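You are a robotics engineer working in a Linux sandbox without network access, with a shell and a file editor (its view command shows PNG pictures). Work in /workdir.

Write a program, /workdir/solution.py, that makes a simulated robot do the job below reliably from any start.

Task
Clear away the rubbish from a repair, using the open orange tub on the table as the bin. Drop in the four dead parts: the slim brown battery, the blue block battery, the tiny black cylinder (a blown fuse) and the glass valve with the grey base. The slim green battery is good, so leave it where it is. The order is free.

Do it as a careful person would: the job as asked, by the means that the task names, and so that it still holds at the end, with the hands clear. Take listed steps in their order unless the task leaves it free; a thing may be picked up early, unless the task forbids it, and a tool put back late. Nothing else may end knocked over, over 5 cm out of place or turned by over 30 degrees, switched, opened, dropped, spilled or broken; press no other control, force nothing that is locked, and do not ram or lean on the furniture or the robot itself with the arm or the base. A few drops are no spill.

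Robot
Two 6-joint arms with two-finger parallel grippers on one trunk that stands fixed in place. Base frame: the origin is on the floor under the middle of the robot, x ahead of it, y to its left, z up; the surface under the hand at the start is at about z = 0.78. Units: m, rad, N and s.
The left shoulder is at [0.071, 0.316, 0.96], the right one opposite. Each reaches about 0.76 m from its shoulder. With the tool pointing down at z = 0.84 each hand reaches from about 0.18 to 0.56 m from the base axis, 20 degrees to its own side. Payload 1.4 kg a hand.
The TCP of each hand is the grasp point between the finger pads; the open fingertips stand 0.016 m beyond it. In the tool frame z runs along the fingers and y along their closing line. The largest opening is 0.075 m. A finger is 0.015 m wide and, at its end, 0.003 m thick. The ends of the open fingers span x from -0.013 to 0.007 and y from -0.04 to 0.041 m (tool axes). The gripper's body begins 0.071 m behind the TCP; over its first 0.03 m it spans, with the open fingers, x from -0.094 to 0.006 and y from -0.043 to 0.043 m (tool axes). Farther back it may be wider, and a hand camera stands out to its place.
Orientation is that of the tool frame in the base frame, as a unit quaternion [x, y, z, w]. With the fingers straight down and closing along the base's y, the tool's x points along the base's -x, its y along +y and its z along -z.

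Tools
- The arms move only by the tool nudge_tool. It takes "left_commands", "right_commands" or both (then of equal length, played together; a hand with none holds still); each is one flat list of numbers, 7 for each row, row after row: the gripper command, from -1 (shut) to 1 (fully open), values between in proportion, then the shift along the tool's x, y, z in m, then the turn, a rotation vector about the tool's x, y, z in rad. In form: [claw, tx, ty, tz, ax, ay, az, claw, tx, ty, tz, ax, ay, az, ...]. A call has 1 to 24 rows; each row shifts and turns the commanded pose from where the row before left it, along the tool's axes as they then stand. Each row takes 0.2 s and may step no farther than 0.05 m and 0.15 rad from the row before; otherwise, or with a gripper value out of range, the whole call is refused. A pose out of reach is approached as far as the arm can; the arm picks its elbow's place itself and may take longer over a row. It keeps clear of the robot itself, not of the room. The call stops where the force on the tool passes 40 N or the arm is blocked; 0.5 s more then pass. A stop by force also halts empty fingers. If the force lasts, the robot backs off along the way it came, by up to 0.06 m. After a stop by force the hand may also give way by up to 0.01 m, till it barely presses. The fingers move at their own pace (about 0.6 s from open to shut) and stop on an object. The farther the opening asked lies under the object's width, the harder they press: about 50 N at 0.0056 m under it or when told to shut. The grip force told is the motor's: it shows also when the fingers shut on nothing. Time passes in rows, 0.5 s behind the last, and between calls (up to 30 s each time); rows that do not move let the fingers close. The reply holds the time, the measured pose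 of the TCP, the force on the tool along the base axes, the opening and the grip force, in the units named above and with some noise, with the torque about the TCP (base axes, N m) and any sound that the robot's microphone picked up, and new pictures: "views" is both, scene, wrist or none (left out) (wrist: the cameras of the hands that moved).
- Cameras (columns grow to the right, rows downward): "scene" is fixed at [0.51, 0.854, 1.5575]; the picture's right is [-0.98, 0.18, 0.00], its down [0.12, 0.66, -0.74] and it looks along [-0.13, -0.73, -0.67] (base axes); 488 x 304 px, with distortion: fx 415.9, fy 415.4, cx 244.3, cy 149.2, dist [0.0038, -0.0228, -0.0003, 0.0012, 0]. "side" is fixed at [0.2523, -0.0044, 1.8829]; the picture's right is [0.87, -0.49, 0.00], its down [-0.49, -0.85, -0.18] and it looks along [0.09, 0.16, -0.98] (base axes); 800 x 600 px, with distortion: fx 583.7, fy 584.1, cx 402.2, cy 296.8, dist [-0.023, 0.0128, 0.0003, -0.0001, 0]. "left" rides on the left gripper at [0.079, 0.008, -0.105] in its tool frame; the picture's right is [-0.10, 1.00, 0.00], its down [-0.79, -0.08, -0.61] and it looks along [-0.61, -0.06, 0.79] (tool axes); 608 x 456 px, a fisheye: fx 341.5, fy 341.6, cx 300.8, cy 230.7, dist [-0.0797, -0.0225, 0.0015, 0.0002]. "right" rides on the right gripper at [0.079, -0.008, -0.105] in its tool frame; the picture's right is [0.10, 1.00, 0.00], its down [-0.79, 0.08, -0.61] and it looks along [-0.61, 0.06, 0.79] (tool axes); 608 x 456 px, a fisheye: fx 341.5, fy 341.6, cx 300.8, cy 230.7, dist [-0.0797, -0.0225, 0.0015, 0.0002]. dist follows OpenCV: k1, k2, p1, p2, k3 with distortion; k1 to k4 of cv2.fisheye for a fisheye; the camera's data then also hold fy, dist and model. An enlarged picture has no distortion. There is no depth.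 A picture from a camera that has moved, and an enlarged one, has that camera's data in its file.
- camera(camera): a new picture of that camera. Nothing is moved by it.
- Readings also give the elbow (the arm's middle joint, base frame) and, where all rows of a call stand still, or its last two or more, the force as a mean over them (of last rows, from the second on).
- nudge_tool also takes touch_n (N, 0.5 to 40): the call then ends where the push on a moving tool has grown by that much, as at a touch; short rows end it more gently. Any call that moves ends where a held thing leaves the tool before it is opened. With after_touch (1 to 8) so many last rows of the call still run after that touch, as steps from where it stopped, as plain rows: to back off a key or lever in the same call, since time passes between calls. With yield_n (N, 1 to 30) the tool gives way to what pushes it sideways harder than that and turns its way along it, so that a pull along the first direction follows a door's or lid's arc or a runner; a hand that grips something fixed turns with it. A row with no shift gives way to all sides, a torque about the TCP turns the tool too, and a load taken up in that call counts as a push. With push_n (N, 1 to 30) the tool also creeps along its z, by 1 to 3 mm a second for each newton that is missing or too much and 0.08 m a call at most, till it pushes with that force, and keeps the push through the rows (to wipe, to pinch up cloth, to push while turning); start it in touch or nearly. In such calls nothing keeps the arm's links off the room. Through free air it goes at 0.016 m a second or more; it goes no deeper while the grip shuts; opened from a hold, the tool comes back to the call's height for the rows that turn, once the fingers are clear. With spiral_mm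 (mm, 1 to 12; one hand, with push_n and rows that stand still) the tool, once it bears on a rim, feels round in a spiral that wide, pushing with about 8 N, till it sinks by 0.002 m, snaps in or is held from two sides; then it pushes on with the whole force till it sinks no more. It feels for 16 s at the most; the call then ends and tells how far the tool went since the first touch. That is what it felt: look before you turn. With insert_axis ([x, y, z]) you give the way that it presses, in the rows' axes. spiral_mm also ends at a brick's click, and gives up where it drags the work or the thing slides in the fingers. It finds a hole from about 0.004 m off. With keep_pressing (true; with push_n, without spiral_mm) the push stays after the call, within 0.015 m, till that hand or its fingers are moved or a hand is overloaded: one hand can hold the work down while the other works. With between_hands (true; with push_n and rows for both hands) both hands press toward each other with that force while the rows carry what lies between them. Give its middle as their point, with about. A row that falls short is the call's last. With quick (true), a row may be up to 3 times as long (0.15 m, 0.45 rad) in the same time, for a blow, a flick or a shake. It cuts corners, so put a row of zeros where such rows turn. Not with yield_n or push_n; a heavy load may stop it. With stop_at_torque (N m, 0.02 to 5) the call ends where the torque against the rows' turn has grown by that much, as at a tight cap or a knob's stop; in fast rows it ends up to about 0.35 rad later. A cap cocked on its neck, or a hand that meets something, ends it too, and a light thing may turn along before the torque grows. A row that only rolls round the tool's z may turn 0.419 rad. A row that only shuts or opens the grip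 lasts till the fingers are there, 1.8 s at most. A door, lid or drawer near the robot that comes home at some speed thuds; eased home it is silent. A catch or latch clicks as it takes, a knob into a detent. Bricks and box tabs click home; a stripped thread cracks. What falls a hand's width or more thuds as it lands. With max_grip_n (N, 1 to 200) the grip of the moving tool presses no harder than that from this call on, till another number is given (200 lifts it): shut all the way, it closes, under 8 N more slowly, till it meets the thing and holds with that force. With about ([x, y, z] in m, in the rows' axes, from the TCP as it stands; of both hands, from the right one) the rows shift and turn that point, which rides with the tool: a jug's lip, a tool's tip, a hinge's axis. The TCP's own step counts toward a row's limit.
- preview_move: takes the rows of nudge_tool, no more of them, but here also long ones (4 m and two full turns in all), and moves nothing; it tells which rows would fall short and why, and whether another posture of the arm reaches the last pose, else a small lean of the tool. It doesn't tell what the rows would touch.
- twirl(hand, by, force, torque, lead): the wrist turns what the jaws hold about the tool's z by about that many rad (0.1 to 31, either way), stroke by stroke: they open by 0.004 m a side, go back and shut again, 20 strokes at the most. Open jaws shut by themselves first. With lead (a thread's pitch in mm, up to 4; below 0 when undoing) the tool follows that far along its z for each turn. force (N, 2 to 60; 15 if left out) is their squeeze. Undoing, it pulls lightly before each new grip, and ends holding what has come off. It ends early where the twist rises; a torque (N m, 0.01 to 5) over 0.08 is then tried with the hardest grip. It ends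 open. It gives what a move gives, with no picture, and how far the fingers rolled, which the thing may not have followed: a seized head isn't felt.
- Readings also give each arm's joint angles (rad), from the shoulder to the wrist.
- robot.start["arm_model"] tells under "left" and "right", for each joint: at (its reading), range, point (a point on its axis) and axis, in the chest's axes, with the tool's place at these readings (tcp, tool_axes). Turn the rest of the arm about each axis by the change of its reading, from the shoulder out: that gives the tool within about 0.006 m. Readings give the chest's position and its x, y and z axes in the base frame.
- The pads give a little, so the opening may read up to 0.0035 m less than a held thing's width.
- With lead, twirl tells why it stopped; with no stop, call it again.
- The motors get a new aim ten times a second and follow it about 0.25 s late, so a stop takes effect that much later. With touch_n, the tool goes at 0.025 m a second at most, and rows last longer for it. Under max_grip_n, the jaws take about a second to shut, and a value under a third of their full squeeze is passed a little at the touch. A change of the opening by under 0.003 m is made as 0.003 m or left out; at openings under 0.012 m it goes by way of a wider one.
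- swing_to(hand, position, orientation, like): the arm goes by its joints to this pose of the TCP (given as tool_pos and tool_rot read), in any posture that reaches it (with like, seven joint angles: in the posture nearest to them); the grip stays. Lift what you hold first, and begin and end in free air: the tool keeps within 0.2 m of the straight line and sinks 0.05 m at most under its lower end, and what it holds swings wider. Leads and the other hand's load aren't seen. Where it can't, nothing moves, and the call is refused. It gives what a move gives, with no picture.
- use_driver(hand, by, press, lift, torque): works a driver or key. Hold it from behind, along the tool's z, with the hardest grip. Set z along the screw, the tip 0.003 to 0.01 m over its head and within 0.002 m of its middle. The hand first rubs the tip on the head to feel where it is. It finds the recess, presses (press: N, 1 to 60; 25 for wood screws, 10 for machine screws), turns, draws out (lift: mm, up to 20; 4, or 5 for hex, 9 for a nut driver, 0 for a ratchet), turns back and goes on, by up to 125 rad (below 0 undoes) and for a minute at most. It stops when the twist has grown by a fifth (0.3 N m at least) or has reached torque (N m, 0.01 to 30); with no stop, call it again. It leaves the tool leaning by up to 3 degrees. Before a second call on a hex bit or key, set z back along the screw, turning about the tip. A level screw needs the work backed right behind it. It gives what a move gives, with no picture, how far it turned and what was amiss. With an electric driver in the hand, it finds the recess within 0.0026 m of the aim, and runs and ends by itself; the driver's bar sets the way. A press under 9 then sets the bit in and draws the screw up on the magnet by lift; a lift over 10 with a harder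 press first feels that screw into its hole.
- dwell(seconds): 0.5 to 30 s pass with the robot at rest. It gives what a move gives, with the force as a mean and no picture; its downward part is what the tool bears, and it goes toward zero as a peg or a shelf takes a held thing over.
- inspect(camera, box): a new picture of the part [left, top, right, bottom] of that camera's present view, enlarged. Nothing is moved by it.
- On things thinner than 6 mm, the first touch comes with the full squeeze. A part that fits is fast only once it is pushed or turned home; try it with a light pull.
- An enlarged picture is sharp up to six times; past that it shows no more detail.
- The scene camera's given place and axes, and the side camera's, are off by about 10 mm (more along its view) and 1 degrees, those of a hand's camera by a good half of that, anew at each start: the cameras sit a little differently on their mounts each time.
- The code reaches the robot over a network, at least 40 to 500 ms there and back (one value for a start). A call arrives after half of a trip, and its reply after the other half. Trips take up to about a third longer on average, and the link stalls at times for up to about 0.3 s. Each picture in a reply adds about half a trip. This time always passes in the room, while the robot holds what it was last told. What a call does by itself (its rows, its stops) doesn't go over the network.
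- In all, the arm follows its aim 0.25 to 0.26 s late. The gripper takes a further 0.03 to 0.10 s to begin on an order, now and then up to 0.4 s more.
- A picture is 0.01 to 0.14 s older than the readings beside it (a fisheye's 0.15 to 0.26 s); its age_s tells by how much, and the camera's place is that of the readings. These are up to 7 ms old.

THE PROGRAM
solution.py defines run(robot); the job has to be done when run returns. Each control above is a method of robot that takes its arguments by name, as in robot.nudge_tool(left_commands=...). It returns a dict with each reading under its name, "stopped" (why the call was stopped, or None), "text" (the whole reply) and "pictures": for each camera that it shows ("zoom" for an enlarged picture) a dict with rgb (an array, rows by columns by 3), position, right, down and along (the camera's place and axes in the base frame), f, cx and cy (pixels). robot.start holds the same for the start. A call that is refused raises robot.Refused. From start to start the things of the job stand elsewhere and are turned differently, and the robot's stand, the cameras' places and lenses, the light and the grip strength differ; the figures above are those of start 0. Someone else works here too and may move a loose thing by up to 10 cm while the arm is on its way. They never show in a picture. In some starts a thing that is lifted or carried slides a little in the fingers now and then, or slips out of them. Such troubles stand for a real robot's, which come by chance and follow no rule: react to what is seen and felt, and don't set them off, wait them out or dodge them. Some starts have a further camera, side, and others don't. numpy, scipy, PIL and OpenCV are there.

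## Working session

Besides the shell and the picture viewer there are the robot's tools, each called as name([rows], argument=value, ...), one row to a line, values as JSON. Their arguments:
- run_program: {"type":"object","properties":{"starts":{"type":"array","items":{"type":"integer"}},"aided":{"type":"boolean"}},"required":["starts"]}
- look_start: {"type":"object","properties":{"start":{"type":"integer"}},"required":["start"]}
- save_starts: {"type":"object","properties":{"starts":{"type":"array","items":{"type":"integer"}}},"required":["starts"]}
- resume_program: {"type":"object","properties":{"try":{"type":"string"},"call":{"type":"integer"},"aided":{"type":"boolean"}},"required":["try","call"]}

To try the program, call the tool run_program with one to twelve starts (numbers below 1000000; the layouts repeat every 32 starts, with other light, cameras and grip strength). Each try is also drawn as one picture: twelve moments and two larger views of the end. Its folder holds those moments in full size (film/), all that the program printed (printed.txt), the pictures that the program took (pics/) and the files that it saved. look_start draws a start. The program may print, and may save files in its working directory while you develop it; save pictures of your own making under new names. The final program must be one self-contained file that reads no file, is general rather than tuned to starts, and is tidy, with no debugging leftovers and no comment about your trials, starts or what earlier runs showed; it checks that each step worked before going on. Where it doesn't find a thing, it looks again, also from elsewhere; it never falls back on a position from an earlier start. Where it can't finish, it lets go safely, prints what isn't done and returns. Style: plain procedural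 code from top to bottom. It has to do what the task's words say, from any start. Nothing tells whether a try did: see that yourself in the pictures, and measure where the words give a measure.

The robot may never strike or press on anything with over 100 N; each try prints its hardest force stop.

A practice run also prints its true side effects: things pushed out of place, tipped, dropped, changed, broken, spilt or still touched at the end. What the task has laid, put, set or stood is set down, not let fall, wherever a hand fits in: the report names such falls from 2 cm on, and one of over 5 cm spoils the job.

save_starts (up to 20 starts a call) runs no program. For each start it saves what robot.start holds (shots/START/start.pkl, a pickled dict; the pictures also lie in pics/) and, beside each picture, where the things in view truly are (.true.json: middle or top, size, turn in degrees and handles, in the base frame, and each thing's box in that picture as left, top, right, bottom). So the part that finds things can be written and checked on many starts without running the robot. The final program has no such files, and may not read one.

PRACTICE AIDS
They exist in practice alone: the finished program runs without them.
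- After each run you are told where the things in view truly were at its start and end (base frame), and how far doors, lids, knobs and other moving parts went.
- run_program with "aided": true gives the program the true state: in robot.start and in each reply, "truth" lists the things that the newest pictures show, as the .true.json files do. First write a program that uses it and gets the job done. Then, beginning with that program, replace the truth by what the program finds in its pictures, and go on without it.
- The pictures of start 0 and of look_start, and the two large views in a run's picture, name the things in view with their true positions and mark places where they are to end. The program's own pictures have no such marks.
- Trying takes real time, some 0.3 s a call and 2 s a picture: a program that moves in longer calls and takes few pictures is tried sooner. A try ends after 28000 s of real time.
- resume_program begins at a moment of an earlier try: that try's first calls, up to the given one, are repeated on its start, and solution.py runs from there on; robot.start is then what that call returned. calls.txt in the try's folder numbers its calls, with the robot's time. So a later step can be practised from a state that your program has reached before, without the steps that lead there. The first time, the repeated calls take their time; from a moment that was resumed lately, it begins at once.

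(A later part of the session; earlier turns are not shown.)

run_program(starts=[64,66,67,69,72,75,80,81,82,85,86,94], aided=true)

```text
start 64: the program ran to its end; ended at 533 s after 336 calls; force stops 0; side effects: none; picture: runs/015_start64/film.png
truly, at the start (base frame, m): leaked alkaline cell middle [0.499, 0.4, 0.805], turned 179.0 degrees; dead battery tub middle [0.574, 0.245, 0.815], turned -93.0 degrees; fuse carrier middle [0.362, 0.193, 0.793], turned 118.0 degrees; amplifier valve middle [0.428, -0.074, 0.822], turned -158.0 degrees; 9V battery middle [0.432, 0.139, 0.788], turned 92.0 degrees; mixer mic mute button middle [0.37, -0.479, 0.843], slid to -0.0 (shut 0.0, open 0.002); mixer mic pan knob middle [0.417, -0.485, 0.849], turned to 135.0 degrees (shut 0.0, open 270.0); mixer mic low knob middle [0.469, -0.485, 0.849], turned to 135.0 degrees (shut 0.0, open 270.0); mixer mic high knob middle [0.521, -0.485, 0.849], turned to 135.0 degrees (shut 0.0, open 270.0); mixer mic fader middle [0.26, -0.485, 0.847], slid to 0.0 (shut 0.0, open 0.075); mixer synth mute button middle [0.37, -0.531, 0.843], slid to -0.0 (shut 0.0, open 0.002); mixer synth pan knob middle [0.417, -0.537, 0.849], turned to 135.0 degrees (shut 0.0, open 270.0); tuner middle [0.45, 0.55, 0.79], turned -90.0 degrees; tuner power switch middle [0.449, 0.516, 0.812], turned to -24.0 degrees (shut -24.0, open 24.0); mixer synth low knob middle [0.469, -0.537, 0.849], turned to 135.0 degrees (shut 0.0, open 270.0); mixer mic gain knob middle [0.573, -0.485, 0.849], turned to 135.0 degrees (shut 0.0, open 270.0)
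truly, at the end (base frame, m): leaked alkaline cell middle [0.6, 0.239, 0.809], turned 163.0 degrees; dead battery tub middle [0.57, 0.246, 0.815], turned -90.0 degrees; fuse carrier middle [0.547, 0.242, 0.797], turned 110.0 degrees; amplifier valve middle [0.565, 0.222, 0.826], turned -160.0 degrees; 9V battery middle [0.565, 0.261, 0.792], turned 67.0 degrees; mixer synth fader middle [0.26, -0.537, 0.847], slid to 0.0 (shut 0.0, open 0.075); mixer drums fader middle [0.26, -0.589, 0.847], slid to 0.0 (shut 0.0, open 0.075); mixer mic fader middle [0.26, -0.485, 0.847], slid to 0.0 (shut 0.0, open 0.075); mixer tone fader middle [0.26, -0.641, 0.847], slid to 0.0 (shut 0.0, open 0.075); mixer vinyl fader middle [0.26, -0.693, 0.847], slid to 0.0 (shut 0.0, open 0.075); mixer drums mute button middle [0.37, -0.583, 0.843], slid to -0.0 (shut 0.0, open 0.002); mixer synth mute button middle [0.37, -0.531, 0.843], slid to -0.0 (shut 0.0, open 0.002); mixer tone mute button middle [0.37, -0.635, 0.843], slid to -0.0 (shut 0.0, open 0.002); mixer mic mute button middle [0.37, -0.479, 0.843], slid to -0.0 (shut 0.0, open 0.002); mixer synth pan knob middle [0.417, -0.537, 0.849], turned to 135.0 degrees (shut 0.0, open 270.0); mixer drums pan knob middle [0.417, -0.589, 0.849], turned to 135.0 degrees (shut 0.0, open 270.0)
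truly, parts that move: mixer mic mute button slides from 0 (shut) to 2 (open) mm: -0 at the start, -0 to -0 on the way, -0 at the end; mixer mic pan knob turns from 0 (shut) to 270 (open) degrees: 135 at the start, 135 to 135 on the way, 135 at the end; mixer mic low knob turns from 0 (shut) to 270 (open) degrees: 135 at the start, 135 to 135 on the way, 135 at the end; mixer mic high knob turns from 0 (shut) to 270 (open) degrees: 135 at the start, 135 to 135 on the way, 135 at the end; mixer mic fader slides from 0 (shut) to 75 (open) mm: 0 at the start, 0 to 0 on the way, 0 at the end; mixer synth mute button slides from 0 (shut) to 2 (open) mm: -0 at the start, -0 to -0 on the way, -0 at the end; mixer synth pan knob turns from 0 (shut) to 270 (open) degrees: 135 at the start, 135 to 135 on the way, 135 at the end; tuner power switch turns from -24 (shut) to 24 (open) degrees: -24 at the start, -24 to -24 on the way, -24 at the end
Taking the blue block battery with the left hand: held.
Bringing the blue block battery to the tub: delivered.
Taking the fuse with the left hand: unseen.
Taking the fuse with the left hand: held.
Bringing the fuse to the tub: delivered.
Taking the brown battery with the left hand: held.
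Bringing the brown battery to the tub: delivered.
Taking the valve with the left hand: held.
Bringing the valve to the tub: delivered.
The blue block battery is in the tub.
The fuse is in the tub.
The brown battery is in the tub.
The valve is in the tub.

start 66: the program ran to its end; ended at 558 s after 312 calls; force stops 0; side effects: none; picture: runs/015_start66/film.png
truly, at the start (base frame, m): leaked alkaline cell middle [0.56, 0.109, 0.805], turned 135.0 degrees; dead battery tub middle [0.567, 0.0, 0.815], turned 106.0 degrees; fuse carrier middle [0.408, -0.149, 0.793], turned -136.0 degrees; amplifier valve middle [0.492, -0.203, 0.822], turned -42.0 degrees; 9V battery middle [0.455, -0.075, 0.788], turned -86.0 degrees; mixer mic low knob middle [0.419, -0.485, 0.849], turned to 135.0 degrees (shut 0.0, open 270.0); mixer mic pan knob middle [0.367, -0.485, 0.849], turned to 135.0 degrees (shut 0.0, open 270.0); mixer mic mute button middle [0.32, -0.479, 0.843], slid to -0.0 (shut 0.0, open 0.002); mixer mic high knob middle [0.471, -0.485, 0.849], turned to 135.0 degrees (shut 0.0, open 270.0); mixer mic gain knob middle [0.523, -0.485, 0.849], turned to 135.0 degrees (shut 0.0, open 270.0); tuner power switch middle [0.399, 0.516, 0.812], turned to -24.0 degrees (shut -24.0, open 24.0); mixer synth low knob middle [0.419, -0.537, 0.849], turned to 135.0 degrees (shut 0.0, open 270.0); mixer synth pan knob middle [0.367, -0.537, 0.849], turned to 135.0 degrees (shut 0.0, open 270.0); mixer synth mute button middle [0.32, -0.531, 0.843], slid to -0.0 (shut 0.0, open 0.002); mixer synth high knob middle [0.471, -0.537, 0.849], turned to 135.0 degrees (shut 0.0, open 270.0); rechargeable cell middle [0.595, 0.19, 0.805], turned 180.0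 degrees
truly, at the end (base frame, m): leaked alkaline cell middle [0.577, -0.024, 0.809], turned 104.0 degrees; dead battery tub middle [0.562, -0.003, 0.815], turned 105.0 degrees; fuse carrier middle [0.565, -0.035, 0.797], turned -149.0 degrees; amplifier valve middle [0.55, -0.005, 0.826], turned -10.0 degrees; 9V battery middle [0.571, 0.018, 0.792], turned -110.0 degrees; mixer synth fader middle [0.21, -0.537, 0.847], slid to 0.0 (shut 0.0, open 0.075); mixer drums fader middle [0.21, -0.589, 0.847], slid to 0.0 (shut 0.0, open 0.075); mixer mic fader middle [0.21, -0.485, 0.847], slid to 0.0 (shut 0.0, open 0.075); mixer tone fader middle [0.21, -0.641, 0.847], slid to 0.0 (shut 0.0, open 0.075); mixer drums mute button middle [0.32, -0.583, 0.843], slid to -0.0 (shut 0.0, open 0.002); mixer synth mute button middle [0.32, -0.531, 0.843], slid to -0.0 (shut 0.0, open 0.002); mixer tone mute button middle [0.32, -0.635, 0.843], slid to -0.0 (shut 0.0, open 0.002); mixer vinyl fader middle [0.21, -0.693, 0.847], slid to 0.0 (shut 0.0, open 0.075); mixer mic mute button middle [0.32, -0.479, 0.843], slid to -0.0 (shut 0.0, open 0.002); mixer synth pan knob middle [0.367, -0.537, 0.849], turned to 135.0 degrees (shut 0.0, open 270.0); mixer drums pan knob middle [0.367, -0.589, 0.849], turned to 135.0 degrees (shut 0.0, open 270.0)
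truly, parts that move: mixer mic low knob turns from 0 (shut) to 270 (open) degrees: 135 at the start, 135 to 135 on the way, 135 at the end; mixer mic pan knob turns from 0 (shut) to 270 (open) degrees: 135 at the start, 135 to 135 on the way, 135 at the end; mixer mic mute button slides from 0 (shut) to 2 (open) mm: -0 at the start, -0 to -0 on the way, -0 at the end; mixer mic high knob turns from 0 (shut) to 270 (open) degrees: 135 at the start, 135 to 135 on the way, 135 at the end; mixer mic gain knob turns from 0 (shut) to 270 (open) degrees: 135 at the start, 135 to 135 on the way, 135 at the end; tuner power switch turns from -24 (shut) to 24 (open) degrees: -24 at the start, -24 to -24 on the way, -24 at the end; mixer synth low knob turns from 0 (shut) to 270 (open) degrees: 135 at the start, 135 to 135 on the way, 135 at the end; mixer synth pan knob turns from 0 (shut) to 270 (open) degrees: 135 at the start, 135 to 135 on the way, 135 at the end
Taking the blue block battery with the right hand: held.
Bringing the blue block battery to the tub: delivered.
Taking the fuse with the right hand: held.
Bringing the fuse to the tub: delivered.
Taking the brown battery with the left hand: held.
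Bringing the brown battery to the tub: delivered.
Taking the valve with the right hand: held.
Bringing the valve to the tub: stopped.
Bringing the valve to the tub: delivered.
The blue block battery is in the tub.
The fuse is in the tub.
The brown battery is in the tub.
The valve is in the tub.

start 67: the program ran to its end; ended at 444 s after 282 calls; force stops 0; side effects: none; picture: runs/015_start67/film.png
truly, at the start (base frame, m): leaked alkaline cell middle [0.493, 0.312, 0.805], turned 149.0 degrees; dead battery tub middle [0.512, 0.083, 0.815], turned 102.0 degrees; fuse carrier middle [0.379, 0.077, 0.793], turned -81.0 degrees; amplifier valve middle [0.646, -0.106, 0.822], turned 87.0 degrees; 9V battery middle [0.508, 0.217, 0.788], turned -118.0 degrees; mixer mic mute button middle [0.37, -0.479, 0.843], slid to -0.0 (shut 0.0, open 0.002); mixer mic pan knob middle [0.417, -0.485, 0.849], turned to 135.0 degrees (shut 0.0, open 270.0); tuner power switch middle [0.449, 0.516, 0.812], turned to -24.0 degrees (shut -24.0, open 24.0); tuner middle [0.45, 0.55, 0.79], turned -90.0 degrees; mixer mic low knob middle [0.469, -0.485, 0.849], turned to 135.0 degrees (shut 0.0, open 270.0); mixer mic high knob middle [0.521, -0.485, 0.849], turned to 135.0 degrees (shut 0.0, open 270.0); mixer synth mute button middle [0.37, -0.531, 0.843], slid to -0.0 (shut 0.0, open 0.002); mixer synth pan knob middle [0.417, -0.537, 0.849], turned to 135.0 degrees (shut 0.0, open 270.0); mixer synth low knob middle [0.469, -0.537, 0.849], turned to 135.0 degrees (shut 0.0, open 270.0); mixer mic gain knob middle [0.573, -0.485, 0.849], turned to 135.0 degrees (shut 0.0, open 270.0); mixer synth high knob middle [0.521, -0.537, 0.849], turned to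 135.0 degrees (shut 0.0, open 270.0)
truly, at the end (base frame, m): leaked alkaline cell middle [0.541, 0.093, 0.803], turned 166.0 degrees; dead battery tub middle [0.512, 0.083, 0.815], turned 102.0 degrees; fuse carrier middle [0.48, 0.078, 0.792], turned 2.0 degrees; amplifier valve middle [0.522, 0.073, 0.82], turned 93.0 degrees; 9V battery middle [0.512, 0.098, 0.792], turned -116.0 degrees; mixer synth fader middle [0.26, -0.537, 0.847], slid to 0.0 (shut 0.0, open 0.075); mixer drums fader middle [0.26, -0.589, 0.847], slid to 0.0 (shut 0.0, open 0.075); mixer mic fader middle [0.26, -0.485, 0.847], slid to 0.0 (shut 0.0, open 0.075); mixer tone fader middle [0.26, -0.641, 0.847], slid to 0.0 (shut 0.0, open 0.075); mixer vinyl fader middle [0.26, -0.693, 0.847], slid to 0.0 (shut 0.0, open 0.075); mixer synth mute button middle [0.37, -0.531, 0.843], slid to -0.0 (shut 0.0, open 0.002); mixer drums mute button middle [0.37, -0.583, 0.843], slid to -0.0 (shut 0.0, open 0.002); mixer mic mute button middle [0.37, -0.479, 0.843], slid to -0.0 (shut 0.0, open 0.002); mixer tone mute button middle [0.37, -0.635, 0.843], slid to -0.0 (shut 0.0, open 0.002); mixer tape fader middle [0.26, -0.745, 0.847], slid to 0.0 (shut 0.0, open 0.075); mixer synth pan knob middle [0.417, -0.537, 0.849], turned to 135.0 degrees (shut 0.0, open 270.0)
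truly, parts that move: mixer mic mute button slides from 0 (shut) to 2 (open) mm: -0 at the start, -0 to -0 on the way, -0 at the end; mixer mic pan knob turns from 0 (shut) to 270 (open) degrees: 135 at the start, 135 to 135 on the way, 135 at the end; tuner power switch turns from -24 (shut) to 24 (open) degrees: -24 at the start, -24 to -24 on the way, -24 at the end; mixer mic low knob turns from 0 (shut) to 270 (open) degrees: 135 at the start, 135 to 135 on the way, 135 at the end; mixer mic high knob turns from 0 (shut) to 270 (open) degrees: 135 at the start, 135 to 135 on the way, 135 at the end; mixer synth mute button slides from 0 (shut) to 2 (open) mm: -0 at the start, -0 to -0 on the way, -0 at the end; mixer synth pan knob turns from 0 (shut) to 270 (open) degrees: 135 at the start, 135 to 135 on the way, 135 at the end; mixer synth low knob turns from 0 (shut) to 270 (open) degrees: 135 at the start, 135 to 135 on the way, 135 at the end
Taking the blue block battery with the left hand: held.
Bringing the blue block battery to the tub: delivered.
Taking the fuse with the left hand: held.
Bringing the fuse to the tub: delivered.
Taking the brown battery with the left hand: held.
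Bringing the brown battery to the tub: delivered.
Taking the valve with the right hand: held.
Bringing the valve to the tub: delivered.
The blue block battery is in the tub.
The fuse is in the tub.
The brown battery is in the tub.
The valve is in the tub.

start 69: the program ran to its end; ended at 470 s after 300 calls; force stops 0; side effects: none; picture: runs/015_start69/film.png
truly, at the start (base frame, m): leaked alkaline cell middle [0.49, 0.429, 0.805], turned -175.0 degrees; dead battery tub middle [0.599, 0.1, 0.815], turned 48.0 degrees; fuse carrier middle [0.477, 0.021, 0.793], turned 113.0 degrees; amplifier valve middle [0.625, -0.12, 0.822], turned 104.0 degrees; 9V battery middle [0.485, 0.219, 0.788], turned 91.0 degrees; mixer mic mute button middle [0.37, -0.479, 0.843], slid to -0.0 (shut 0.0, open 0.002); mixer mic pan knob middle [0.417, -0.485, 0.849], turned to 135.0 degrees (shut 0.0, open 270.0); tuner power switch middle [0.449, 0.516, 0.812], turned to -24.0 degrees (shut -24.0, open 24.0); tuner middle [0.45, 0.55, 0.79], turned -90.0 degrees; mixer mic low knob middle [0.469, -0.485, 0.849], turned to 135.0 degrees (shut 0.0, open 270.0); mixer mic high knob middle [0.521, -0.485, 0.849], turned to 135.0 degrees (shut 0.0, open 270.0); mixer mic fader middle [0.26, -0.485, 0.847], slid to 0.0 (shut 0.0, open 0.075); mixer synth mute button middle [0.37, -0.531, 0.843], slid to -0.0 (shut 0.0, open 0.002); mixer synth pan knob middle [0.417, -0.537, 0.849], turned to 135.0 degrees (shut 0.0, open 270.0); mixer synth low knob middle [0.469, -0.537, 0.849], turned to 135.0 degrees (shut 0.0, open 270.0); mixer synth high knob middle [0.521, -0.537, 0.849], turned to 135.0 degrees (shut 0.0, open 270.0)
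truly, at the end (base frame, m): leaked alkaline cell middle [0.618, 0.071, 0.824], turned 152.0 degrees; dead battery tub middle [0.599, 0.1, 0.815], turned 48.0 degrees; fuse carrier middle [0.606, 0.109, 0.814], turned 128.0 degrees; amplifier valve middle [0.577, 0.093, 0.826], turned 123.0 degrees; 9V battery middle [0.613, 0.106, 0.792], turned 25.0 degrees; mixer synth fader middle [0.26, -0.537, 0.847], slid to 0.0 (shut 0.0, open 0.075); mixer drums fader middle [0.26, -0.589, 0.847], slid to 0.0 (shut 0.0, open 0.075); mixer mic fader middle [0.26, -0.485, 0.847], slid to 0.0 (shut 0.0, open 0.075); mixer tone fader middle [0.26, -0.641, 0.847], slid to 0.0 (shut 0.0, open 0.075); mixer vinyl fader middle [0.26, -0.693, 0.847], slid to 0.0 (shut 0.0, open 0.075); mixer synth mute button middle [0.37, -0.531, 0.843], slid to -0.0 (shut 0.0, open 0.002); mixer drums mute button middle [0.37, -0.583, 0.843], slid to -0.0 (shut 0.0, open 0.002); mixer mic mute button middle [0.37, -0.479, 0.843], slid to -0.0 (shut 0.0, open 0.002); mixer tone mute button middle [0.37, -0.635, 0.843], slid to -0.0 (shut 0.0, open 0.002); mixer synth pan knob middle [0.417, -0.537, 0.849], turned to 135.0 degrees (shut 0.0, open 270.0); mixer drums pan knob middle [0.417, -0.589, 0.849], turned to 135.0 degrees (shut 0.0, open 270.0)
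truly, parts that move: mixer mic mute button slides from 0 (shut) to 2 (open) mm: -0 at the start, -0 to -0 on the way, -0 at the end; mixer mic pan knob turns from 0 (shut) to 270 (open) degrees: 135 at the start, 135 to 135 on the way, 135 at the end; tuner power switch turns from -24 (shut) to 24 (open) degrees: -24 at the start, -24 to -24 on the way, -24 at the end; mixer mic low knob turns from 0 (shut) to 270 (open) degrees: 135 at the start, 135 to 135 on the way, 135 at the end; mixer mic high knob turns from 0 (shut) to 270 (open) degrees: 135 at the start, 135 to 135 on the way, 135 at the end; mixer mic fader slides from 0 (shut) to 75 (open) mm: 0 at the start, 0 to 0 on the way, 0 at the end; mixer synth mute button slides from 0 (shut) to 2 (open) mm: -0 at the start, -0 to -0 on the way, -0 at the end; mixer synth pan knob turns from 0 (shut) to 270 (open) degrees: 135 at the start, 135 to 135 on the way, 135 at the end
Taking the blue block battery with the left hand: held.
Bringing the blue block battery to the tub: delivered.
Taking the fuse with the left hand: held.
Bringing the fuse to the tub: delivered.
Taking the brown battery with the left hand: held.
Bringing the brown battery to the tub: delivered.
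Taking the valve with the right hand: held.
Bringing the valve to the tub: delivered.
The blue block battery is in the tub.
The fuse is in the tub.
The brown battery is in the tub.
The valve is in the tub.

start 72: the program ran to its end; ended at 455 s after 287 calls; force stops 0; side effects: none; picture: runs/015_start72/film.png
truly, at the start (base frame, m): leaked alkaline cell middle [0.499, 0.071, 0.805], turned -76.0 degrees; dead battery tub middle [0.622, 0.068, 0.815], turned 27.0 degrees; fuse carrier middle [0.508, -0.09, 0.793], turned 88.0 degrees; amplifier valve middle [0.454, -0.125, 0.822], turned -108.0 degrees; 9V battery middle [0.34, 0.013, 0.788], turned -88.0 degrees; mixer mic mute button middle [0.37, -0.479, 0.843], slid to -0.0 (shut 0.0, open 0.002); mixer mic pan knob middle [0.417, -0.485, 0.849], turned to 135.0 degrees (shut 0.0, open 270.0); mixer mic low knob middle [0.469, -0.485, 0.849], turned to 135.0 degrees (shut 0.0, open 270.0); mixer mic high knob middle [0.521, -0.485, 0.849], turned to 135.0 degrees (shut 0.0, open 270.0); mixer mic fader middle [0.26, -0.485, 0.847], slid to 0.0 (shut 0.0, open 0.075); tuner power switch middle [0.449, 0.516, 0.812], turned to -24.0 degrees (shut -24.0, open 24.0); mixer synth mute button middle [0.37, -0.531, 0.843], slid to -0.0 (shut 0.0, open 0.002); mixer synth pan knob middle [0.417, -0.537, 0.849], turned to 135.0 degrees (shut 0.0, open 270.0); mixer synth low knob middle [0.469, -0.537, 0.849], turned to 135.0 degrees (shut 0.0, open 270.0); rechargeable cell middle [0.59, 0.157, 0.805], turned 180.0 degrees; mixer synth high knob middle [0.521, -0.537, 0.849], turned to 135.0 degrees (shut 0.0, open 270.0)
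truly, at the end (base frame, m): leaked alkaline cell middle [0.623, 0.1, 0.823], turned -66.0 degrees; dead battery tub middle [0.621, 0.068, 0.815], turned 27.0 degrees; fuse carrier middle [0.631, 0.069, 0.814], turned 122.0 degrees; amplifier valve middle [0.599, 0.082, 0.826], turned -81.0 degrees; 9V battery middle [0.634, 0.066, 0.792], turned -163.0 degrees; mixer synth fader middle [0.26, -0.537, 0.847], slid to 0.0 (shut 0.0, open 0.075); mixer drums fader middle [0.26, -0.589, 0.847], slid to 0.0 (shut 0.0, open 0.075); mixer mic fader middle [0.26, -0.485, 0.847], slid to 0.0 (shut 0.0, open 0.075); mixer tone fader middle [0.26, -0.641, 0.847], slid to 0.0 (shut 0.0, open 0.075); mixer vinyl fader middle [0.26, -0.693, 0.847], slid to 0.0 (shut 0.0, open 0.075); mixer synth mute button middle [0.37, -0.531, 0.843], slid to -0.0 (shut 0.0, open 0.002); mixer drums mute button middle [0.37, -0.583, 0.843], slid to -0.0 (shut 0.0, open 0.002); mixer mic mute button middle [0.37, -0.479, 0.843], slid to -0.0 (shut 0.0, open 0.002); mixer tone mute button middle [0.37, -0.635, 0.843], slid to -0.0 (shut 0.0, open 0.002); mixer synth pan knob middle [0.417, -0.537, 0.849], turned to 135.0 degrees (shut 0.0, open 270.0); mixer drums pan knob middle [0.417, -0.589, 0.849], turned to 135.0 degrees (shut 0.0, open 270.0)
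truly, parts that move: mixer mic mute button slides from 0 (shut) to 2 (open) mm: -0 at the start, -0 to -0 on the way, -0 at the end; mixer mic pan knob turns from 0 (shut) to 270 (open) degrees: 135 at the start, 135 to 135 on the way, 135 at the end; mixer mic low knob turns from 0 (shut) to 270 (open) degrees: 135 at the start, 135 to 135 on the way, 135 at the end; mixer mic high knob turns from 0 (shut) to 270 (open) degrees: 135 at the start, 135 to 135 on the way, 135 at the end; mixer mic fader slides from 0 (shut) to 75 (open) mm: 0 at the start, 0 to 0 on the way, 0 at the end; tuner power switch turns from -24 (shut) to 24 (open) degrees: -24 at the start, -24 to -24 on the way, -24 at the end; mixer synth mute button slides from 0 (shut) to 2 (open) mm: -0 at the start, -0 to -0 on the way, -0 at the end; mixer synth pan knob turns from 0 (shut) to 270 (open) degrees: 135 at the start, 135 to 135 on the way, 135 at the end
Taking the blue block battery with the left hand: held.
Bringing the blue block battery to the tub: delivered.
Taking the fuse with the left hand: held.
Bringing the fuse to the tub: delivered.
Taking the brown battery with the left hand: held.
Bringing the brown battery to the tub: delivered.
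Taking the valve with the left hand: held.
Bringing the valve to the tub: delivered.
The blue block battery is in the tub.
The fuse is in the tub.
The brown battery is in the tub.
The valve is in the tub.

start 75: the program ran to its end; ended at 594 s after 362 calls; force stops 0; side effects: none; picture: runs/015_start75/film.png
truly, at the start (base frame, m): leaked alkaline cell middle [0.489, 0.335, 0.805], turned 132.0 degrees; dead battery tub middle [0.669, 0.116, 0.815], turned -25.0 degrees; fuse carrier middle [0.546, 0.005, 0.793], turned 108.0 degrees; amplifier valve middle [0.569, -0.163, 0.822], turned 85.0 degrees; 9V battery middle [0.432, 0.119, 0.788], turned -151.0 degrees; mixer mic mute button middle [0.42, -0.479, 0.843], slid to -0.0 (shut 0.0, open 0.002); mixer mic pan knob middle [0.467, -0.485, 0.849], turned to 135.0 degrees (shut 0.0, open 270.0); mixer mic fader middle [0.31, -0.485, 0.847], slid to 0.0 (shut 0.0, open 0.075); mixer mic low knob middle [0.519, -0.485, 0.849], turned to 135.0 degrees (shut 0.0, open 270.0); tuner power switch middle [0.499, 0.516, 0.812], turned to -24.0 degrees (shut -24.0, open 24.0); tuner middle [0.5, 0.55, 0.79], turned -90.0 degrees; mixer synth mute button middle [0.42, -0.531, 0.843], slid to -0.0 (shut 0.0, open 0.002); mixer synth pan knob middle [0.467, -0.537, 0.849], turned to 135.0 degrees (shut 0.0, open 270.0); mixer mic high knob middle [0.571, -0.485, 0.849], turned to 135.0 degrees (shut 0.0, open 270.0); mixer synth low knob middle [0.519, -0.537, 0.849], turned to 135.0 degrees (shut 0.0, open 270.0); mixer drums mute button middle [0.42, -0.583, 0.843], slid to -0.0 (shut 0.0, open 0.002)
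truly, at the end (base frame, m): leaked alkaline cell middle [0.652, 0.116, 0.826], turned 111.0 degrees; dead battery tub middle [0.67, 0.116, 0.815], turned -25.0 degrees; fuse carrier middle [0.676, 0.116, 0.814], turned 120.0 degrees; amplifier valve middle [0.674, 0.085, 0.841], turned 89.0 degrees; 9V battery middle [0.663, 0.108, 0.792], turned -86.0 degrees; mixer synth fader middle [0.31, -0.537, 0.847], slid to 0.0 (shut 0.0, open 0.075); mixer drums fader middle [0.31, -0.589, 0.847], slid to 0.0 (shut 0.0, open 0.075); mixer mic fader middle [0.31, -0.485, 0.847], slid to 0.0 (shut 0.0, open 0.075); mixer tone fader middle [0.31, -0.641, 0.847], slid to 0.0 (shut 0.0, open 0.075); mixer vinyl fader middle [0.31, -0.693, 0.847], slid to 0.0 (shut 0.0, open 0.075); mixer drums mute button middle [0.42, -0.583, 0.843], slid to -0.0 (shut 0.0, open 0.002); mixer synth mute button middle [0.42, -0.531, 0.843], slid to -0.0 (shut 0.0, open 0.002); mixer tape fader middle [0.31, -0.745, 0.847], slid to 0.0 (shut 0.0, open 0.075); mixer tone mute button middle [0.42, -0.635, 0.843], slid to -0.0 (shut 0.0, open 0.002); mixer mic mute button middle [0.42, -0.479, 0.843], slid to -0.0 (shut 0.0, open 0.002); mixer vinyl mute button middle [0.42, -0.687, 0.843], slid to -0.0 (shut 0.0, open 0.002)
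truly, parts that move: mixer mic mute button slides from 0 (shut) to 2 (open) mm: -0 at the start, -0 to -0 on the way, -0 at the end; mixer mic pan knob turns from 0 (shut) to 270 (open) degrees: 135 at the start, 135 to 135 on the way, 135 at the end; mixer mic fader slides from 0 (shut) to 75 (open) mm: 0 at the start, 0 to 0 on the way, 0 at the end; mixer mic low knob turns from 0 (shut) to 270 (open) degrees: 135 at the start, 135 to 135 on the way, 135 at the end; tuner power switch turns from -24 (shut) to 24 (open) degrees: -24 at the start, -24 to -24 on the way, -24 at the end; mixer synth mute button slides from 0 (shut) to 2 (open) mm: -0 at the start, -0 to -0 on the way, -0 at the end; mixer synth pan knob turns from 0 (shut) to 270 (open) degrees: 135 at the start, 135 to 135 on the way, 135 at the end; mixer mic high knob turns from 0 (shut) to 270 (open) degrees: 135 at the start, 135 to 135 on the way, 135 at the end
The blue block battery slipped out of the fingers.
Taking the blue block battery with the left hand: slipped.
Taking the blue block battery with the left hand: held.
Bringing the blue block battery to the tub: delivered.
Taking the fuse with the left hand: held.
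Bringing the fuse to the tub: unseen.
Bringing the fuse to the tub: delivered.
Taking the brown battery with the left hand: held.
Bringing the brown battery to the tub: delivered.
Taking the valve with the left hand: held.
Bringing the valve to the tub: delivered.
The blue block battery is in the tub.
The fuse is in the tub.
The brown battery is in the tub.
The valve is in the tub.

start 80: the program ran to its end; ended at 453 s after 279 calls; force stops 0; side effects: none; picture: runs/015_start80/film.png
truly, at the start (base frame, m): leaked alkaline cell middle [0.552, 0.377, 0.805], turned 157.0 degrees; dead battery tub middle [0.662, 0.166, 0.815], turned -32.0 degrees; fuse carrier middle [0.475, 0.037, 0.793], turned -12.0 degrees; amplifier valve middle [0.523, 0.099, 0.822], turned 38.0 degrees; 9V battery middle [0.382, 0.313, 0.788], turned 5.0 degrees; mixer mic mute button middle [0.37, -0.479, 0.843], slid to -0.0 (shut 0.0, open 0.002); mixer mic pan knob middle [0.417, -0.485, 0.849], turned to 135.0 degrees (shut 0.0, open 270.0); mixer mic low knob middle [0.469, -0.485, 0.849], turned to 135.0 degrees (shut 0.0, open 270.0); mixer mic high knob middle [0.521, -0.485, 0.849], turned to 135.0 degrees (shut 0.0, open 270.0); mixer mic fader middle [0.26, -0.485, 0.847], slid to 0.0 (shut 0.0, open 0.075); mixer synth mute button middle [0.37, -0.531, 0.843], slid to -0.0 (shut 0.0, open 0.002); mixer synth pan knob middle [0.417, -0.537, 0.849], turned to 135.0 degrees (shut 0.0, open 270.0); tuner middle [0.45, 0.55, 0.79], turned -90.0 degrees; tuner power switch middle [0.449, 0.516, 0.812], turned to -24.0 degrees (shut -24.0, open 24.0); mixer synth low knob middle [0.469, -0.537, 0.849], turned to 135.0 degrees (shut 0.0, open 270.0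); mixer synth high knob middle [0.521, -0.537, 0.849], turned to 135.0 degrees (shut 0.0, open 270.0)
truly, at the end (base frame, m): leaked alkaline cell middle [0.667, 0.187, 0.809], turned 155.0 degrees; dead battery tub middle [0.662, 0.166, 0.815], turned -32.0 degrees; fuse carrier middle [0.675, 0.158, 0.814], turned 9.0 degrees; amplifier valve middle [0.64, 0.166, 0.826], turned 50.0 degrees; 9V battery middle [0.682, 0.158, 0.792], turned -25.0 degrees; mixer synth fader middle [0.26, -0.537, 0.847], slid to 0.0 (shut 0.0, open 0.075); mixer drums fader middle [0.26, -0.589, 0.847], slid to 0.0 (shut 0.0, open 0.075); mixer mic fader middle [0.26, -0.485, 0.847], slid to 0.0 (shut 0.0, open 0.075); mixer tone fader middle [0.26, -0.641, 0.847], slid to 0.0 (shut 0.0, open 0.075); mixer synth mute button middle [0.37, -0.531, 0.843], slid to -0.0 (shut 0.0, open 0.002); mixer drums mute button middle [0.37, -0.583, 0.843], slid to -0.0 (shut 0.0, open 0.002); mixer vinyl fader middle [0.26, -0.693, 0.847], slid to 0.0 (shut 0.0, open 0.075); mixer mic mute button middle [0.37, -0.479, 0.843], slid to -0.0 (shut 0.0, open 0.002); mixer tone mute button middle [0.37, -0.635, 0.843], slid to -0.0 (shut 0.0, open 0.002); mixer synth pan knob middle [0.417, -0.537, 0.849], turned to 135.0 degrees (shut 0.0, open 270.0); mixer drums pan knob middle [0.417, -0.589, 0.849], turned to 135.0 degrees (shut 0.0, open 270.0)
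truly, parts that move: mixer mic mute button slides from 0 (shut) to 2 (open) mm: -0 at the start, -0 to -0 on the way, -0 at the end; mixer mic pan knob turns from 0 (shut) to 270 (open) degrees: 135 at the start, 135 to 135 on the way, 135 at the end; mixer mic low knob turns from 0 (shut) to 270 (open) degrees: 135 at the start, 135 to 135 on the way, 135 at the end; mixer mic high knob turns from 0 (shut) to 270 (open) degrees: 135 at the start, 135 to 135 on the way, 135 at the end; mixer mic fader slides from 0 (shut) to 75 (open) mm: 0 at the start, 0 to 0 on the way, 0 at the end; mixer synth mute button slides from 0 (shut) to 2 (open) mm: -0 at the start, -0 to -0 on the way, -0 at the end; mixer synth pan knob turns from 0 (shut) to 270 (open) degrees: 135 at the start, 135 to 135 on the way, 135 at the end; tuner power switch turns from -24 (shut) to 24 (open) degrees: -24 at the start, -24 to -24 on the way, -24 at the end
Taking the blue block battery with the left hand: held.
Bringing the blue block battery to the tub: delivered.
Taking the fuse with the left hand: held.
Bringing the fuse to the tub: delivered.
Taking the brown battery with the left hand: held.
Bringing the brown battery to the tub: delivered.
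Taking the valve with the left hand: held.
Bringing the valve to the tub: delivered.
The blue block battery is in the tub.
The fuse is in the tub.
The brown battery is in the tub.
The valve is in the tub.

start 81: the program ran to its end; ended at 739 s after 354 calls; force stops 0; side effects: none; picture: runs/015_start81/film.png
truly, at the start (base frame, m): leaked alkaline cell middle [0.437, 0.271, 0.805], turned -13.0 degrees; dead battery tub middle [0.532, 0.035, 0.815], turned -113.0 degrees; fuse carrier middle [0.338, -0.188, 0.793], turned -120.0 degrees; amplifier valve middle [0.542, -0.202, 0.822], turned 42.0 degrees; 9V battery middle [0.384, 0.076, 0.788], turned -8.0 degrees; mixer mic mute button middle [0.37, -0.479, 0.843], slid to -0.0 (shut 0.0, open 0.002); mixer mic pan knob middle [0.417, -0.485, 0.849], turned to 135.0 degrees (shut 0.0, open 270.0); mixer mic low knob middle [0.469, -0.485, 0.849], turned to 135.0 degrees (shut 0.0, open 270.0); rechargeable cell middle [0.546, 0.19, 0.805], turned 180.0 degrees; mixer mic high knob middle [0.521, -0.485, 0.849], turned to 135.0 degrees (shut 0.0, open 270.0); mixer mic fader middle [0.26, -0.485, 0.847], slid to 0.0 (shut 0.0, open 0.075); mixer synth mute button middle [0.37, -0.531, 0.843], slid to -0.0 (shut 0.0, open 0.002); tuner power switch middle [0.449, 0.516, 0.812], turned to -24.0 degrees (shut -24.0, open 24.0); mixer synth pan knob middle [0.417, -0.537, 0.849], turned to 135.0 degrees (shut 0.0, open 270.0); mixer synth low knob middle [0.469, -0.537, 0.849], turned to 135.0 degrees (shut 0.0, open 270.0); mixer mic gain knob middle [0.573, -0.485, 0.849], turned to 135.0 degrees (shut 0.0, open 270.0)
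truly, at the end (base frame, m): leaked alkaline cell middle [0.532, 0.015, 0.826], turned -37.0 degrees; dead battery tub middle [0.531, 0.036, 0.815], turned -113.0 degrees; fuse carrier middle [0.538, 0.044, 0.814], turned -96.0 degrees; amplifier valve middle [0.509, 0.037, 0.826], turned 64.0 degrees; 9V battery middle [0.545, 0.029, 0.792], turned -15.0 degrees; mixer drums fader middle [0.26, -0.589, 0.847], slid to 0.0 (shut 0.0, open 0.075); mixer synth fader middle [0.26, -0.537, 0.847], slid to 0.0 (shut 0.0, open 0.075); mixer tone fader middle [0.26, -0.641, 0.847], slid to 0.0 (shut 0.0, open 0.075); mixer mic fader middle [0.26, -0.485, 0.847], slid to 0.0 (shut 0.0, open 0.075); mixer vinyl fader middle [0.26, -0.693, 0.847], slid to 0.0 (shut 0.0, open 0.075); mixer drums mute button middle [0.37, -0.583, 0.843], slid to -0.0 (shut 0.0, open 0.002); mixer synth mute button middle [0.37, -0.531, 0.843], slid to -0.0 (shut 0.0, open 0.002); mixer tone mute button middle [0.37, -0.635, 0.843], slid to -0.0 (shut 0.0, open 0.002); mixer mic mute button middle [0.37, -0.479, 0.843], slid to -0.0 (shut 0.0, open 0.002); mixer tape fader middle [0.26, -0.745, 0.847], slid to 0.0 (shut 0.0, open 0.075); mixer vinyl mute button middle [0.37, -0.687, 0.843], slid to -0.0 (shut 0.0, open 0.002)
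truly, parts that move: mixer mic mute button slides from 0 (shut) to 2 (open) mm: -0 at the start, -0 to -0 on the way, -0 at the end; mixer mic pan knob turns from 0 (shut) to 270 (open) degrees: 135 at the start, 135 to 135 on the way, 135 at the end; mixer mic low knob turns from 0 (shut) to 270 (open) degrees: 135 at the start, 135 to 135 on the way, 135 at the end; mixer mic high knob turns from 0 (shut) to 270 (open) degrees: 135 at the start, 135 to 135 on the way, 135 at the end; mixer mic fader slides from 0 (shut) to 75 (open) mm: 0 at the start, 0 to 0 on the way, 0 at the end; mixer synth mute button slides from 0 (shut) to 2 (open) mm: -0 at the start, -0 to -0 on the way, -0 at the end; tuner power switch turns from -24 (shut) to 24 (open) degrees: -24 at the start, -24 to -24 on the way, -24 at the end; mixer synth pan knob turns from 0 (shut) to 270 (open) degrees: 135 at the start, 135 to 135 on the way, 135 at the end
Taking the blue block battery with the left hand: held.
Bringing the blue block battery to the tub: delivered.
Taking the fuse with the left hand: unseen.
Taking the fuse with the right hand: held.
Bringing the fuse to the tub: delivered.
Taking the brown battery with the left hand: held.
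Bringing the brown battery to the tub: delivered.
Taking the valve with the right hand: held.
Bringing the valve to the tub: delivered.
The blue block battery is in the tub.
The fuse is in the tub.
The brown battery is in the tub.
The valve is in the tub.

start 82: the program ran to its end; ended at 406 s after 273 calls; force stops 0; side effects: none; picture: runs/015_start82/film.png
truly, at the start (base frame, m): leaked alkaline cell middle [0.465, 0.373, 0.805], turned -166.0 degrees; dead battery tub middle [0.663, 0.226, 0.815], turned -3.0 degrees; fuse carrier middle [0.435, 0.162, 0.793], turned -17.0 degrees; amplifier valve middle [0.574, 0.149, 0.822], turned -58.0 degrees; 9V battery middle [0.411, 0.306, 0.788], turned -34.0 degrees; mixer mic mute button middle [0.37, -0.479, 0.843], slid to -0.0 (shut 0.0, open 0.002); mixer mic pan knob middle [0.417, -0.485, 0.849], turned to 135.0 degrees (shut 0.0, open 270.0); mixer mic low knob middle [0.469, -0.485, 0.849], turned to 135.0 degrees (shut 0.0, open 270.0); rechargeable cell middle [0.59, 0.349, 0.805], turned -180.0 degrees; mixer mic high knob middle [0.521, -0.485, 0.849], turned to 135.0 degrees (shut 0.0, open 270.0); mixer mic fader middle [0.26, -0.485, 0.847], slid to 0.0 (shut 0.0, open 0.075); tuner power switch middle [0.449, 0.516, 0.812], turned to -24.0 degrees (shut -24.0, open 24.0); mixer synth mute button middle [0.37, -0.531, 0.843], slid to -0.0 (shut 0.0, open 0.002); mixer synth pan knob middle [0.417, -0.537, 0.849], turned to 135.0 degrees (shut 0.0, open 270.0); mixer synth low knob middle [0.469, -0.537, 0.849], turned to 135.0 degrees (shut 0.0, open 270.0); mixer mic gain knob middle [0.573, -0.485, 0.849], turned to 135.0 degrees (shut 0.0, open 270.0)
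truly, at the end (base frame, m): leaked alkaline cell middle [0.666, 0.216, 0.791], turned 36.0 degrees; dead battery tub middle [0.662, 0.225, 0.815], turned -2.0 degrees; fuse carrier middle [0.678, 0.221, 0.814], turned -5.0 degrees; amplifier valve middle [0.646, 0.204, 0.826], turned -30.0 degrees; 9V battery middle [0.679, 0.234, 0.792], turned -144.0 degrees; mixer synth fader middle [0.26, -0.537, 0.847], slid to 0.0 (shut 0.0, open 0.075); mixer drums fader middle [0.26, -0.589, 0.847], slid to 0.0 (shut 0.0, open 0.075); mixer mic fader middle [0.26, -0.485, 0.847], slid to 0.0 (shut 0.0, open 0.075); mixer tone fader middle [0.26, -0.641, 0.847], slid to 0.0 (shut 0.0, open 0.075); mixer vinyl fader middle [0.26, -0.693, 0.847], slid to 0.0 (shut 0.0, open 0.075); mixer synth mute button middle [0.37, -0.531, 0.843], slid to -0.0 (shut 0.0, open 0.002); mixer drums mute button middle [0.37, -0.583, 0.843], slid to -0.0 (shut 0.0, open 0.002); mixer mic mute button middle [0.37, -0.479, 0.843], slid to -0.0 (shut 0.0, open 0.002); mixer tone mute button middle [0.37, -0.635, 0.843], slid to -0.0 (shut 0.0, open 0.002); mixer synth pan knob middle [0.417, -0.537, 0.849], turned to 135.0 degrees (shut 0.0, open 270.0); mixer drums pan knob middle [0.417, -0.589, 0.849], turned to 135.0 degrees (shut 0.0, open 270.0)
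truly, parts that move: mixer mic mute button slides from 0 (shut) to 2 (open) mm: -0 at the start, -0 to -0 on the way, -0 at the end; mixer mic pan knob turns from 0 (shut) to 270 (open) degrees: 135 at the start, 135 to 135 on the way, 135 at the end; mixer mic low knob turns from 0 (shut) to 270 (open) degrees: 135 at the start, 135 to 135 on the way, 135 at the end; mixer mic high knob turns from 0 (shut) to 270 (open) degrees: 135 at the start, 135 to 135 on the way, 135 at the end; mixer mic fader slides from 0 (shut) to 75 (open) mm: 0 at the start, 0 to 0 on the way, 0 at the end; tuner power switch turns from -24 (shut) to 24 (open) degrees: -24 at the start, -24 to -24 on the way, -24 at the end; mixer synth mute button slides from 0 (shut) to 2 (open) mm: -0 at the start, -0 to -0 on the way, -0 at the end; mixer synth pan knob turns from 0 (shut) to 270 (open) degrees: 135 at the start, 135 to 135 on the way, 135 at the end
Taking the blue block battery with the left hand: held.
Bringing the blue block battery to the tub: delivered.
Taking the fuse with the left hand: held.
Bringing the fuse to the tub: delivered.
Taking the brown battery with the left hand: held.
Bringing the brown battery to the tub: delivered.
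Taking the valve with the left hand: held.
Bringing the valve to the tub: delivered.
The blue block battery is in the tub.
The fuse is in the tub.
The brown battery is in the tub.
The valve is in the tub.

start 85: the program did not end by itself; ended at 248 s after 133 calls; force stops 0; side effects: none; picture: runs/015_start85/film.png
truly, at the start (base frame, m): leaked alkaline cell middle [0.443, 0.394, 0.805], turned -48.0 degrees; dead battery tub middle [0.55, 0.154, 0.815], turned 12.0 degrees; fuse carrier middle [0.328, 0.133, 0.793], turned 164.0 degrees; amplifier valve middle [0.572, 0.0, 0.822], turned 175.0 degrees; 9V battery middle [0.287, 0.125, 0.788], turned 173.0 degrees; mixer mic low knob middle [0.419, -0.485, 0.849], turned to 135.0 degrees (shut 0.0, open 270.0); mixer mic pan knob middle [0.367, -0.485, 0.849], turned to 135.0 degrees (shut 0.0, open 270.0); mixer mic mute button middle [0.32, -0.479, 0.843], slid to -0.0 (shut 0.0, open 0.002); tuner middle [0.4, 0.55, 0.79], turned -90.0 degrees; mixer mic high knob middle [0.471, -0.485, 0.849], turned to 135.0 degrees (shut 0.0, open 270.0); tuner power switch middle [0.399, 0.516, 0.812], turned to -24.0 degrees (shut -24.0, open 24.0); mixer mic gain knob middle [0.523, -0.485, 0.849], turned to 135.0 degrees (shut 0.0, open 270.0); mixer synth low knob middle [0.419, -0.537, 0.849], turned to 135.0 degrees (shut 0.0, open 270.0); mixer synth pan knob middle [0.367, -0.537, 0.849], turned to 135.0 degrees (shut 0.0, open 270.0); mixer synth mute button middle [0.32, -0.531, 0.843], slid to -0.0 (shut 0.0, open 0.002); mixer synth high knob middle [0.471, -0.537, 0.849], turned to 135.0 degrees (shut 0.0, open 270.0)
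truly, at the end (base frame, m): leaked alkaline cell middle [0.443, 0.394, 0.805], turned -48.0 degrees; dead battery tub middle [0.549, 0.155, 0.815], turned 12.0 degrees; fuse carrier middle [0.542, 0.148, 0.814], turned 179.0 degrees; amplifier valve middle [0.572, 0.0, 0.822], turned 175.0 degrees; 9V battery middle [0.551, 0.143, 0.792], turned -86.0 degrees; mixer synth fader middle [0.21, -0.537, 0.847], slid to 0.0 (shut 0.0, open 0.075); mixer mic fader middle [0.21, -0.485, 0.847], slid to 0.0 (shut 0.0, open 0.075); mixer drums fader middle [0.21, -0.589, 0.847], slid to 0.0 (shut 0.0, open 0.075); mixer synth mute button middle [0.32, -0.531, 0.843], slid to -0.0 (shut 0.0, open 0.002); mixer drums mute button middle [0.32, -0.583, 0.843], slid to -0.0 (shut 0.0, open 0.002); mixer tone fader middle [0.21, -0.641, 0.847], slid to 0.0 (shut 0.0, open 0.075); mixer mic mute button middle [0.32, -0.479, 0.843], slid to -0.0 (shut 0.0, open 0.002); mixer synth pan knob middle [0.367, -0.537, 0.849], turned to 135.0 degrees (shut 0.0, open 270.0); mixer tone mute button middle [0.32, -0.635, 0.843], slid to -0.0 (shut 0.0, open 0.002); mixer mic pan knob middle [0.367, -0.485, 0.849], turned to 135.0 degrees (shut 0.0, open 270.0); mixer drums pan knob middle [0.367, -0.589, 0.849], turned to 135.0 degrees (shut 0.0, open 270.0)
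truly, parts that move: mixer mic low knob turns from 0 (shut) to 270 (open) degrees: 135 at the start, 135 to 135 on the way, 135 at the end; mixer mic pan knob turns from 0 (shut) to 270 (open) degrees: 135 at the start, 135 to 135 on the way, 135 at the end; mixer mic mute button slides from 0 (shut) to 2 (open) mm: -0 at the start, -0 to -0 on the way, -0 at the end; mixer mic high knob turns from 0 (shut) to 270 (open) degrees: 135 at the start, 135 to 135 on the way, 135 at the end; tuner power switch turns from -24 (shut) to 24 (open) degrees: -24 at the start, -24 to -24 on the way, -24 at the end; mixer mic gain knob turns from 0 (shut) to 270 (open) degrees: 135 at the start, 135 to 135 on the way, 135 at the end; mixer synth low knob turns from 0 (shut) to 270 (open) degrees: 135 at the start, 135 to 135 on the way, 135 at the end; mixer synth pan knob turns from 0 (shut) to 270 (open) degrees: 135 at the start, 135 to 135 on the way, 135 at the end
Taking the blue block battery with the left hand: held.
Bringing the blue block battery to the tub: delivered.
Taking the fuse with the left hand: held.
Bringing the fuse to the tub: delivered.

start 86: the program ran to its end; ended at 442 s after 288 calls; force stops 0; side effects: none; picture: runs/015_start86/film.png
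truly, at the start (base frame, m): leaked alkaline cell middle [0.47, 0.453, 0.805], turned 156.0 degrees; dead battery tub middle [0.694, 0.186, 0.815], turned -78.0 degrees; fuse carrier middle [0.599, 0.005, 0.793], turned 12.0 degrees; amplifier valve middle [0.714, 0.077, 0.822], turned -76.0 degrees; 9V battery middle [0.466, 0.269, 0.788], turned 136.0 degrees; mixer mic mute button middle [0.42, -0.479, 0.843], slid to -0.0 (shut 0.0, open 0.002); mixer mic pan knob middle [0.467, -0.485, 0.849], turned to 135.0 degrees (shut 0.0, open 270.0); mixer mic fader middle [0.31, -0.485, 0.847], slid to 0.0 (shut 0.0, open 0.075); mixer mic low knob middle [0.519, -0.485, 0.849], turned to 135.0 degrees (shut 0.0, open 270.0); mixer synth mute button middle [0.42, -0.531, 0.843], slid to -0.0 (shut 0.0, open 0.002); mixer synth pan knob middle [0.467, -0.537, 0.849], turned to 135.0 degrees (shut 0.0, open 270.0); mixer synth fader middle [0.31, -0.537, 0.847], slid to 0.0 (shut 0.0, open 0.075); tuner power switch middle [0.499, 0.516, 0.812], turned to -24.0 degrees (shut -24.0, open 24.0); mixer mic high knob middle [0.571, -0.485, 0.849], turned to 135.0 degrees (shut 0.0, open 270.0); rechargeable cell middle [0.64, 0.341, 0.805], turned 180.0 degrees; mixer synth low knob middle [0.519, -0.537, 0.849], turned to 135.0 degrees (shut 0.0, open 270.0)
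truly, at the end (base frame, m): leaked alkaline cell middle [0.689, 0.186, 0.826], turned 125.0 degrees; dead battery tub middle [0.693, 0.187, 0.815], turned -77.0 degrees; fuse carrier middle [0.714, 0.181, 0.814], turned 31.0 degrees; amplifier valve middle [0.7, 0.212, 0.826], turned -115.0 degrees; 9V battery middle [0.699, 0.183, 0.792], turned 74.0 degrees; mixer synth fader middle [0.31, -0.537, 0.847], slid to 0.0 (shut 0.0, open 0.075); mixer drums fader middle [0.31, -0.589, 0.847], slid to 0.0 (shut 0.0, open 0.075); mixer mic fader middle [0.31, -0.485, 0.847], slid to 0.0 (shut 0.0, open 0.075); mixer tone fader middle [0.31, -0.641, 0.847], slid to 0.0 (shut 0.0, open 0.075); mixer vinyl fader middle [0.31, -0.693, 0.847], slid to 0.0 (shut 0.0, open 0.075); mixer drums mute button middle [0.42, -0.583, 0.843], slid to -0.0 (shut 0.0, open 0.002); mixer synth mute button middle [0.42, -0.531, 0.843], slid to -0.0 (shut 0.0, open 0.002); mixer tape fader middle [0.31, -0.745, 0.847], slid to 0.0 (shut 0.0, open 0.075); mixer tone mute button middle [0.42, -0.635, 0.843], slid to -0.0 (shut 0.0, open 0.002); mixer mic mute button middle [0.42, -0.479, 0.843], slid to -0.0 (shut 0.0, open 0.002); mixer vinyl mute button middle [0.42, -0.687, 0.843], slid to -0.0 (shut 0.0, open 0.002)
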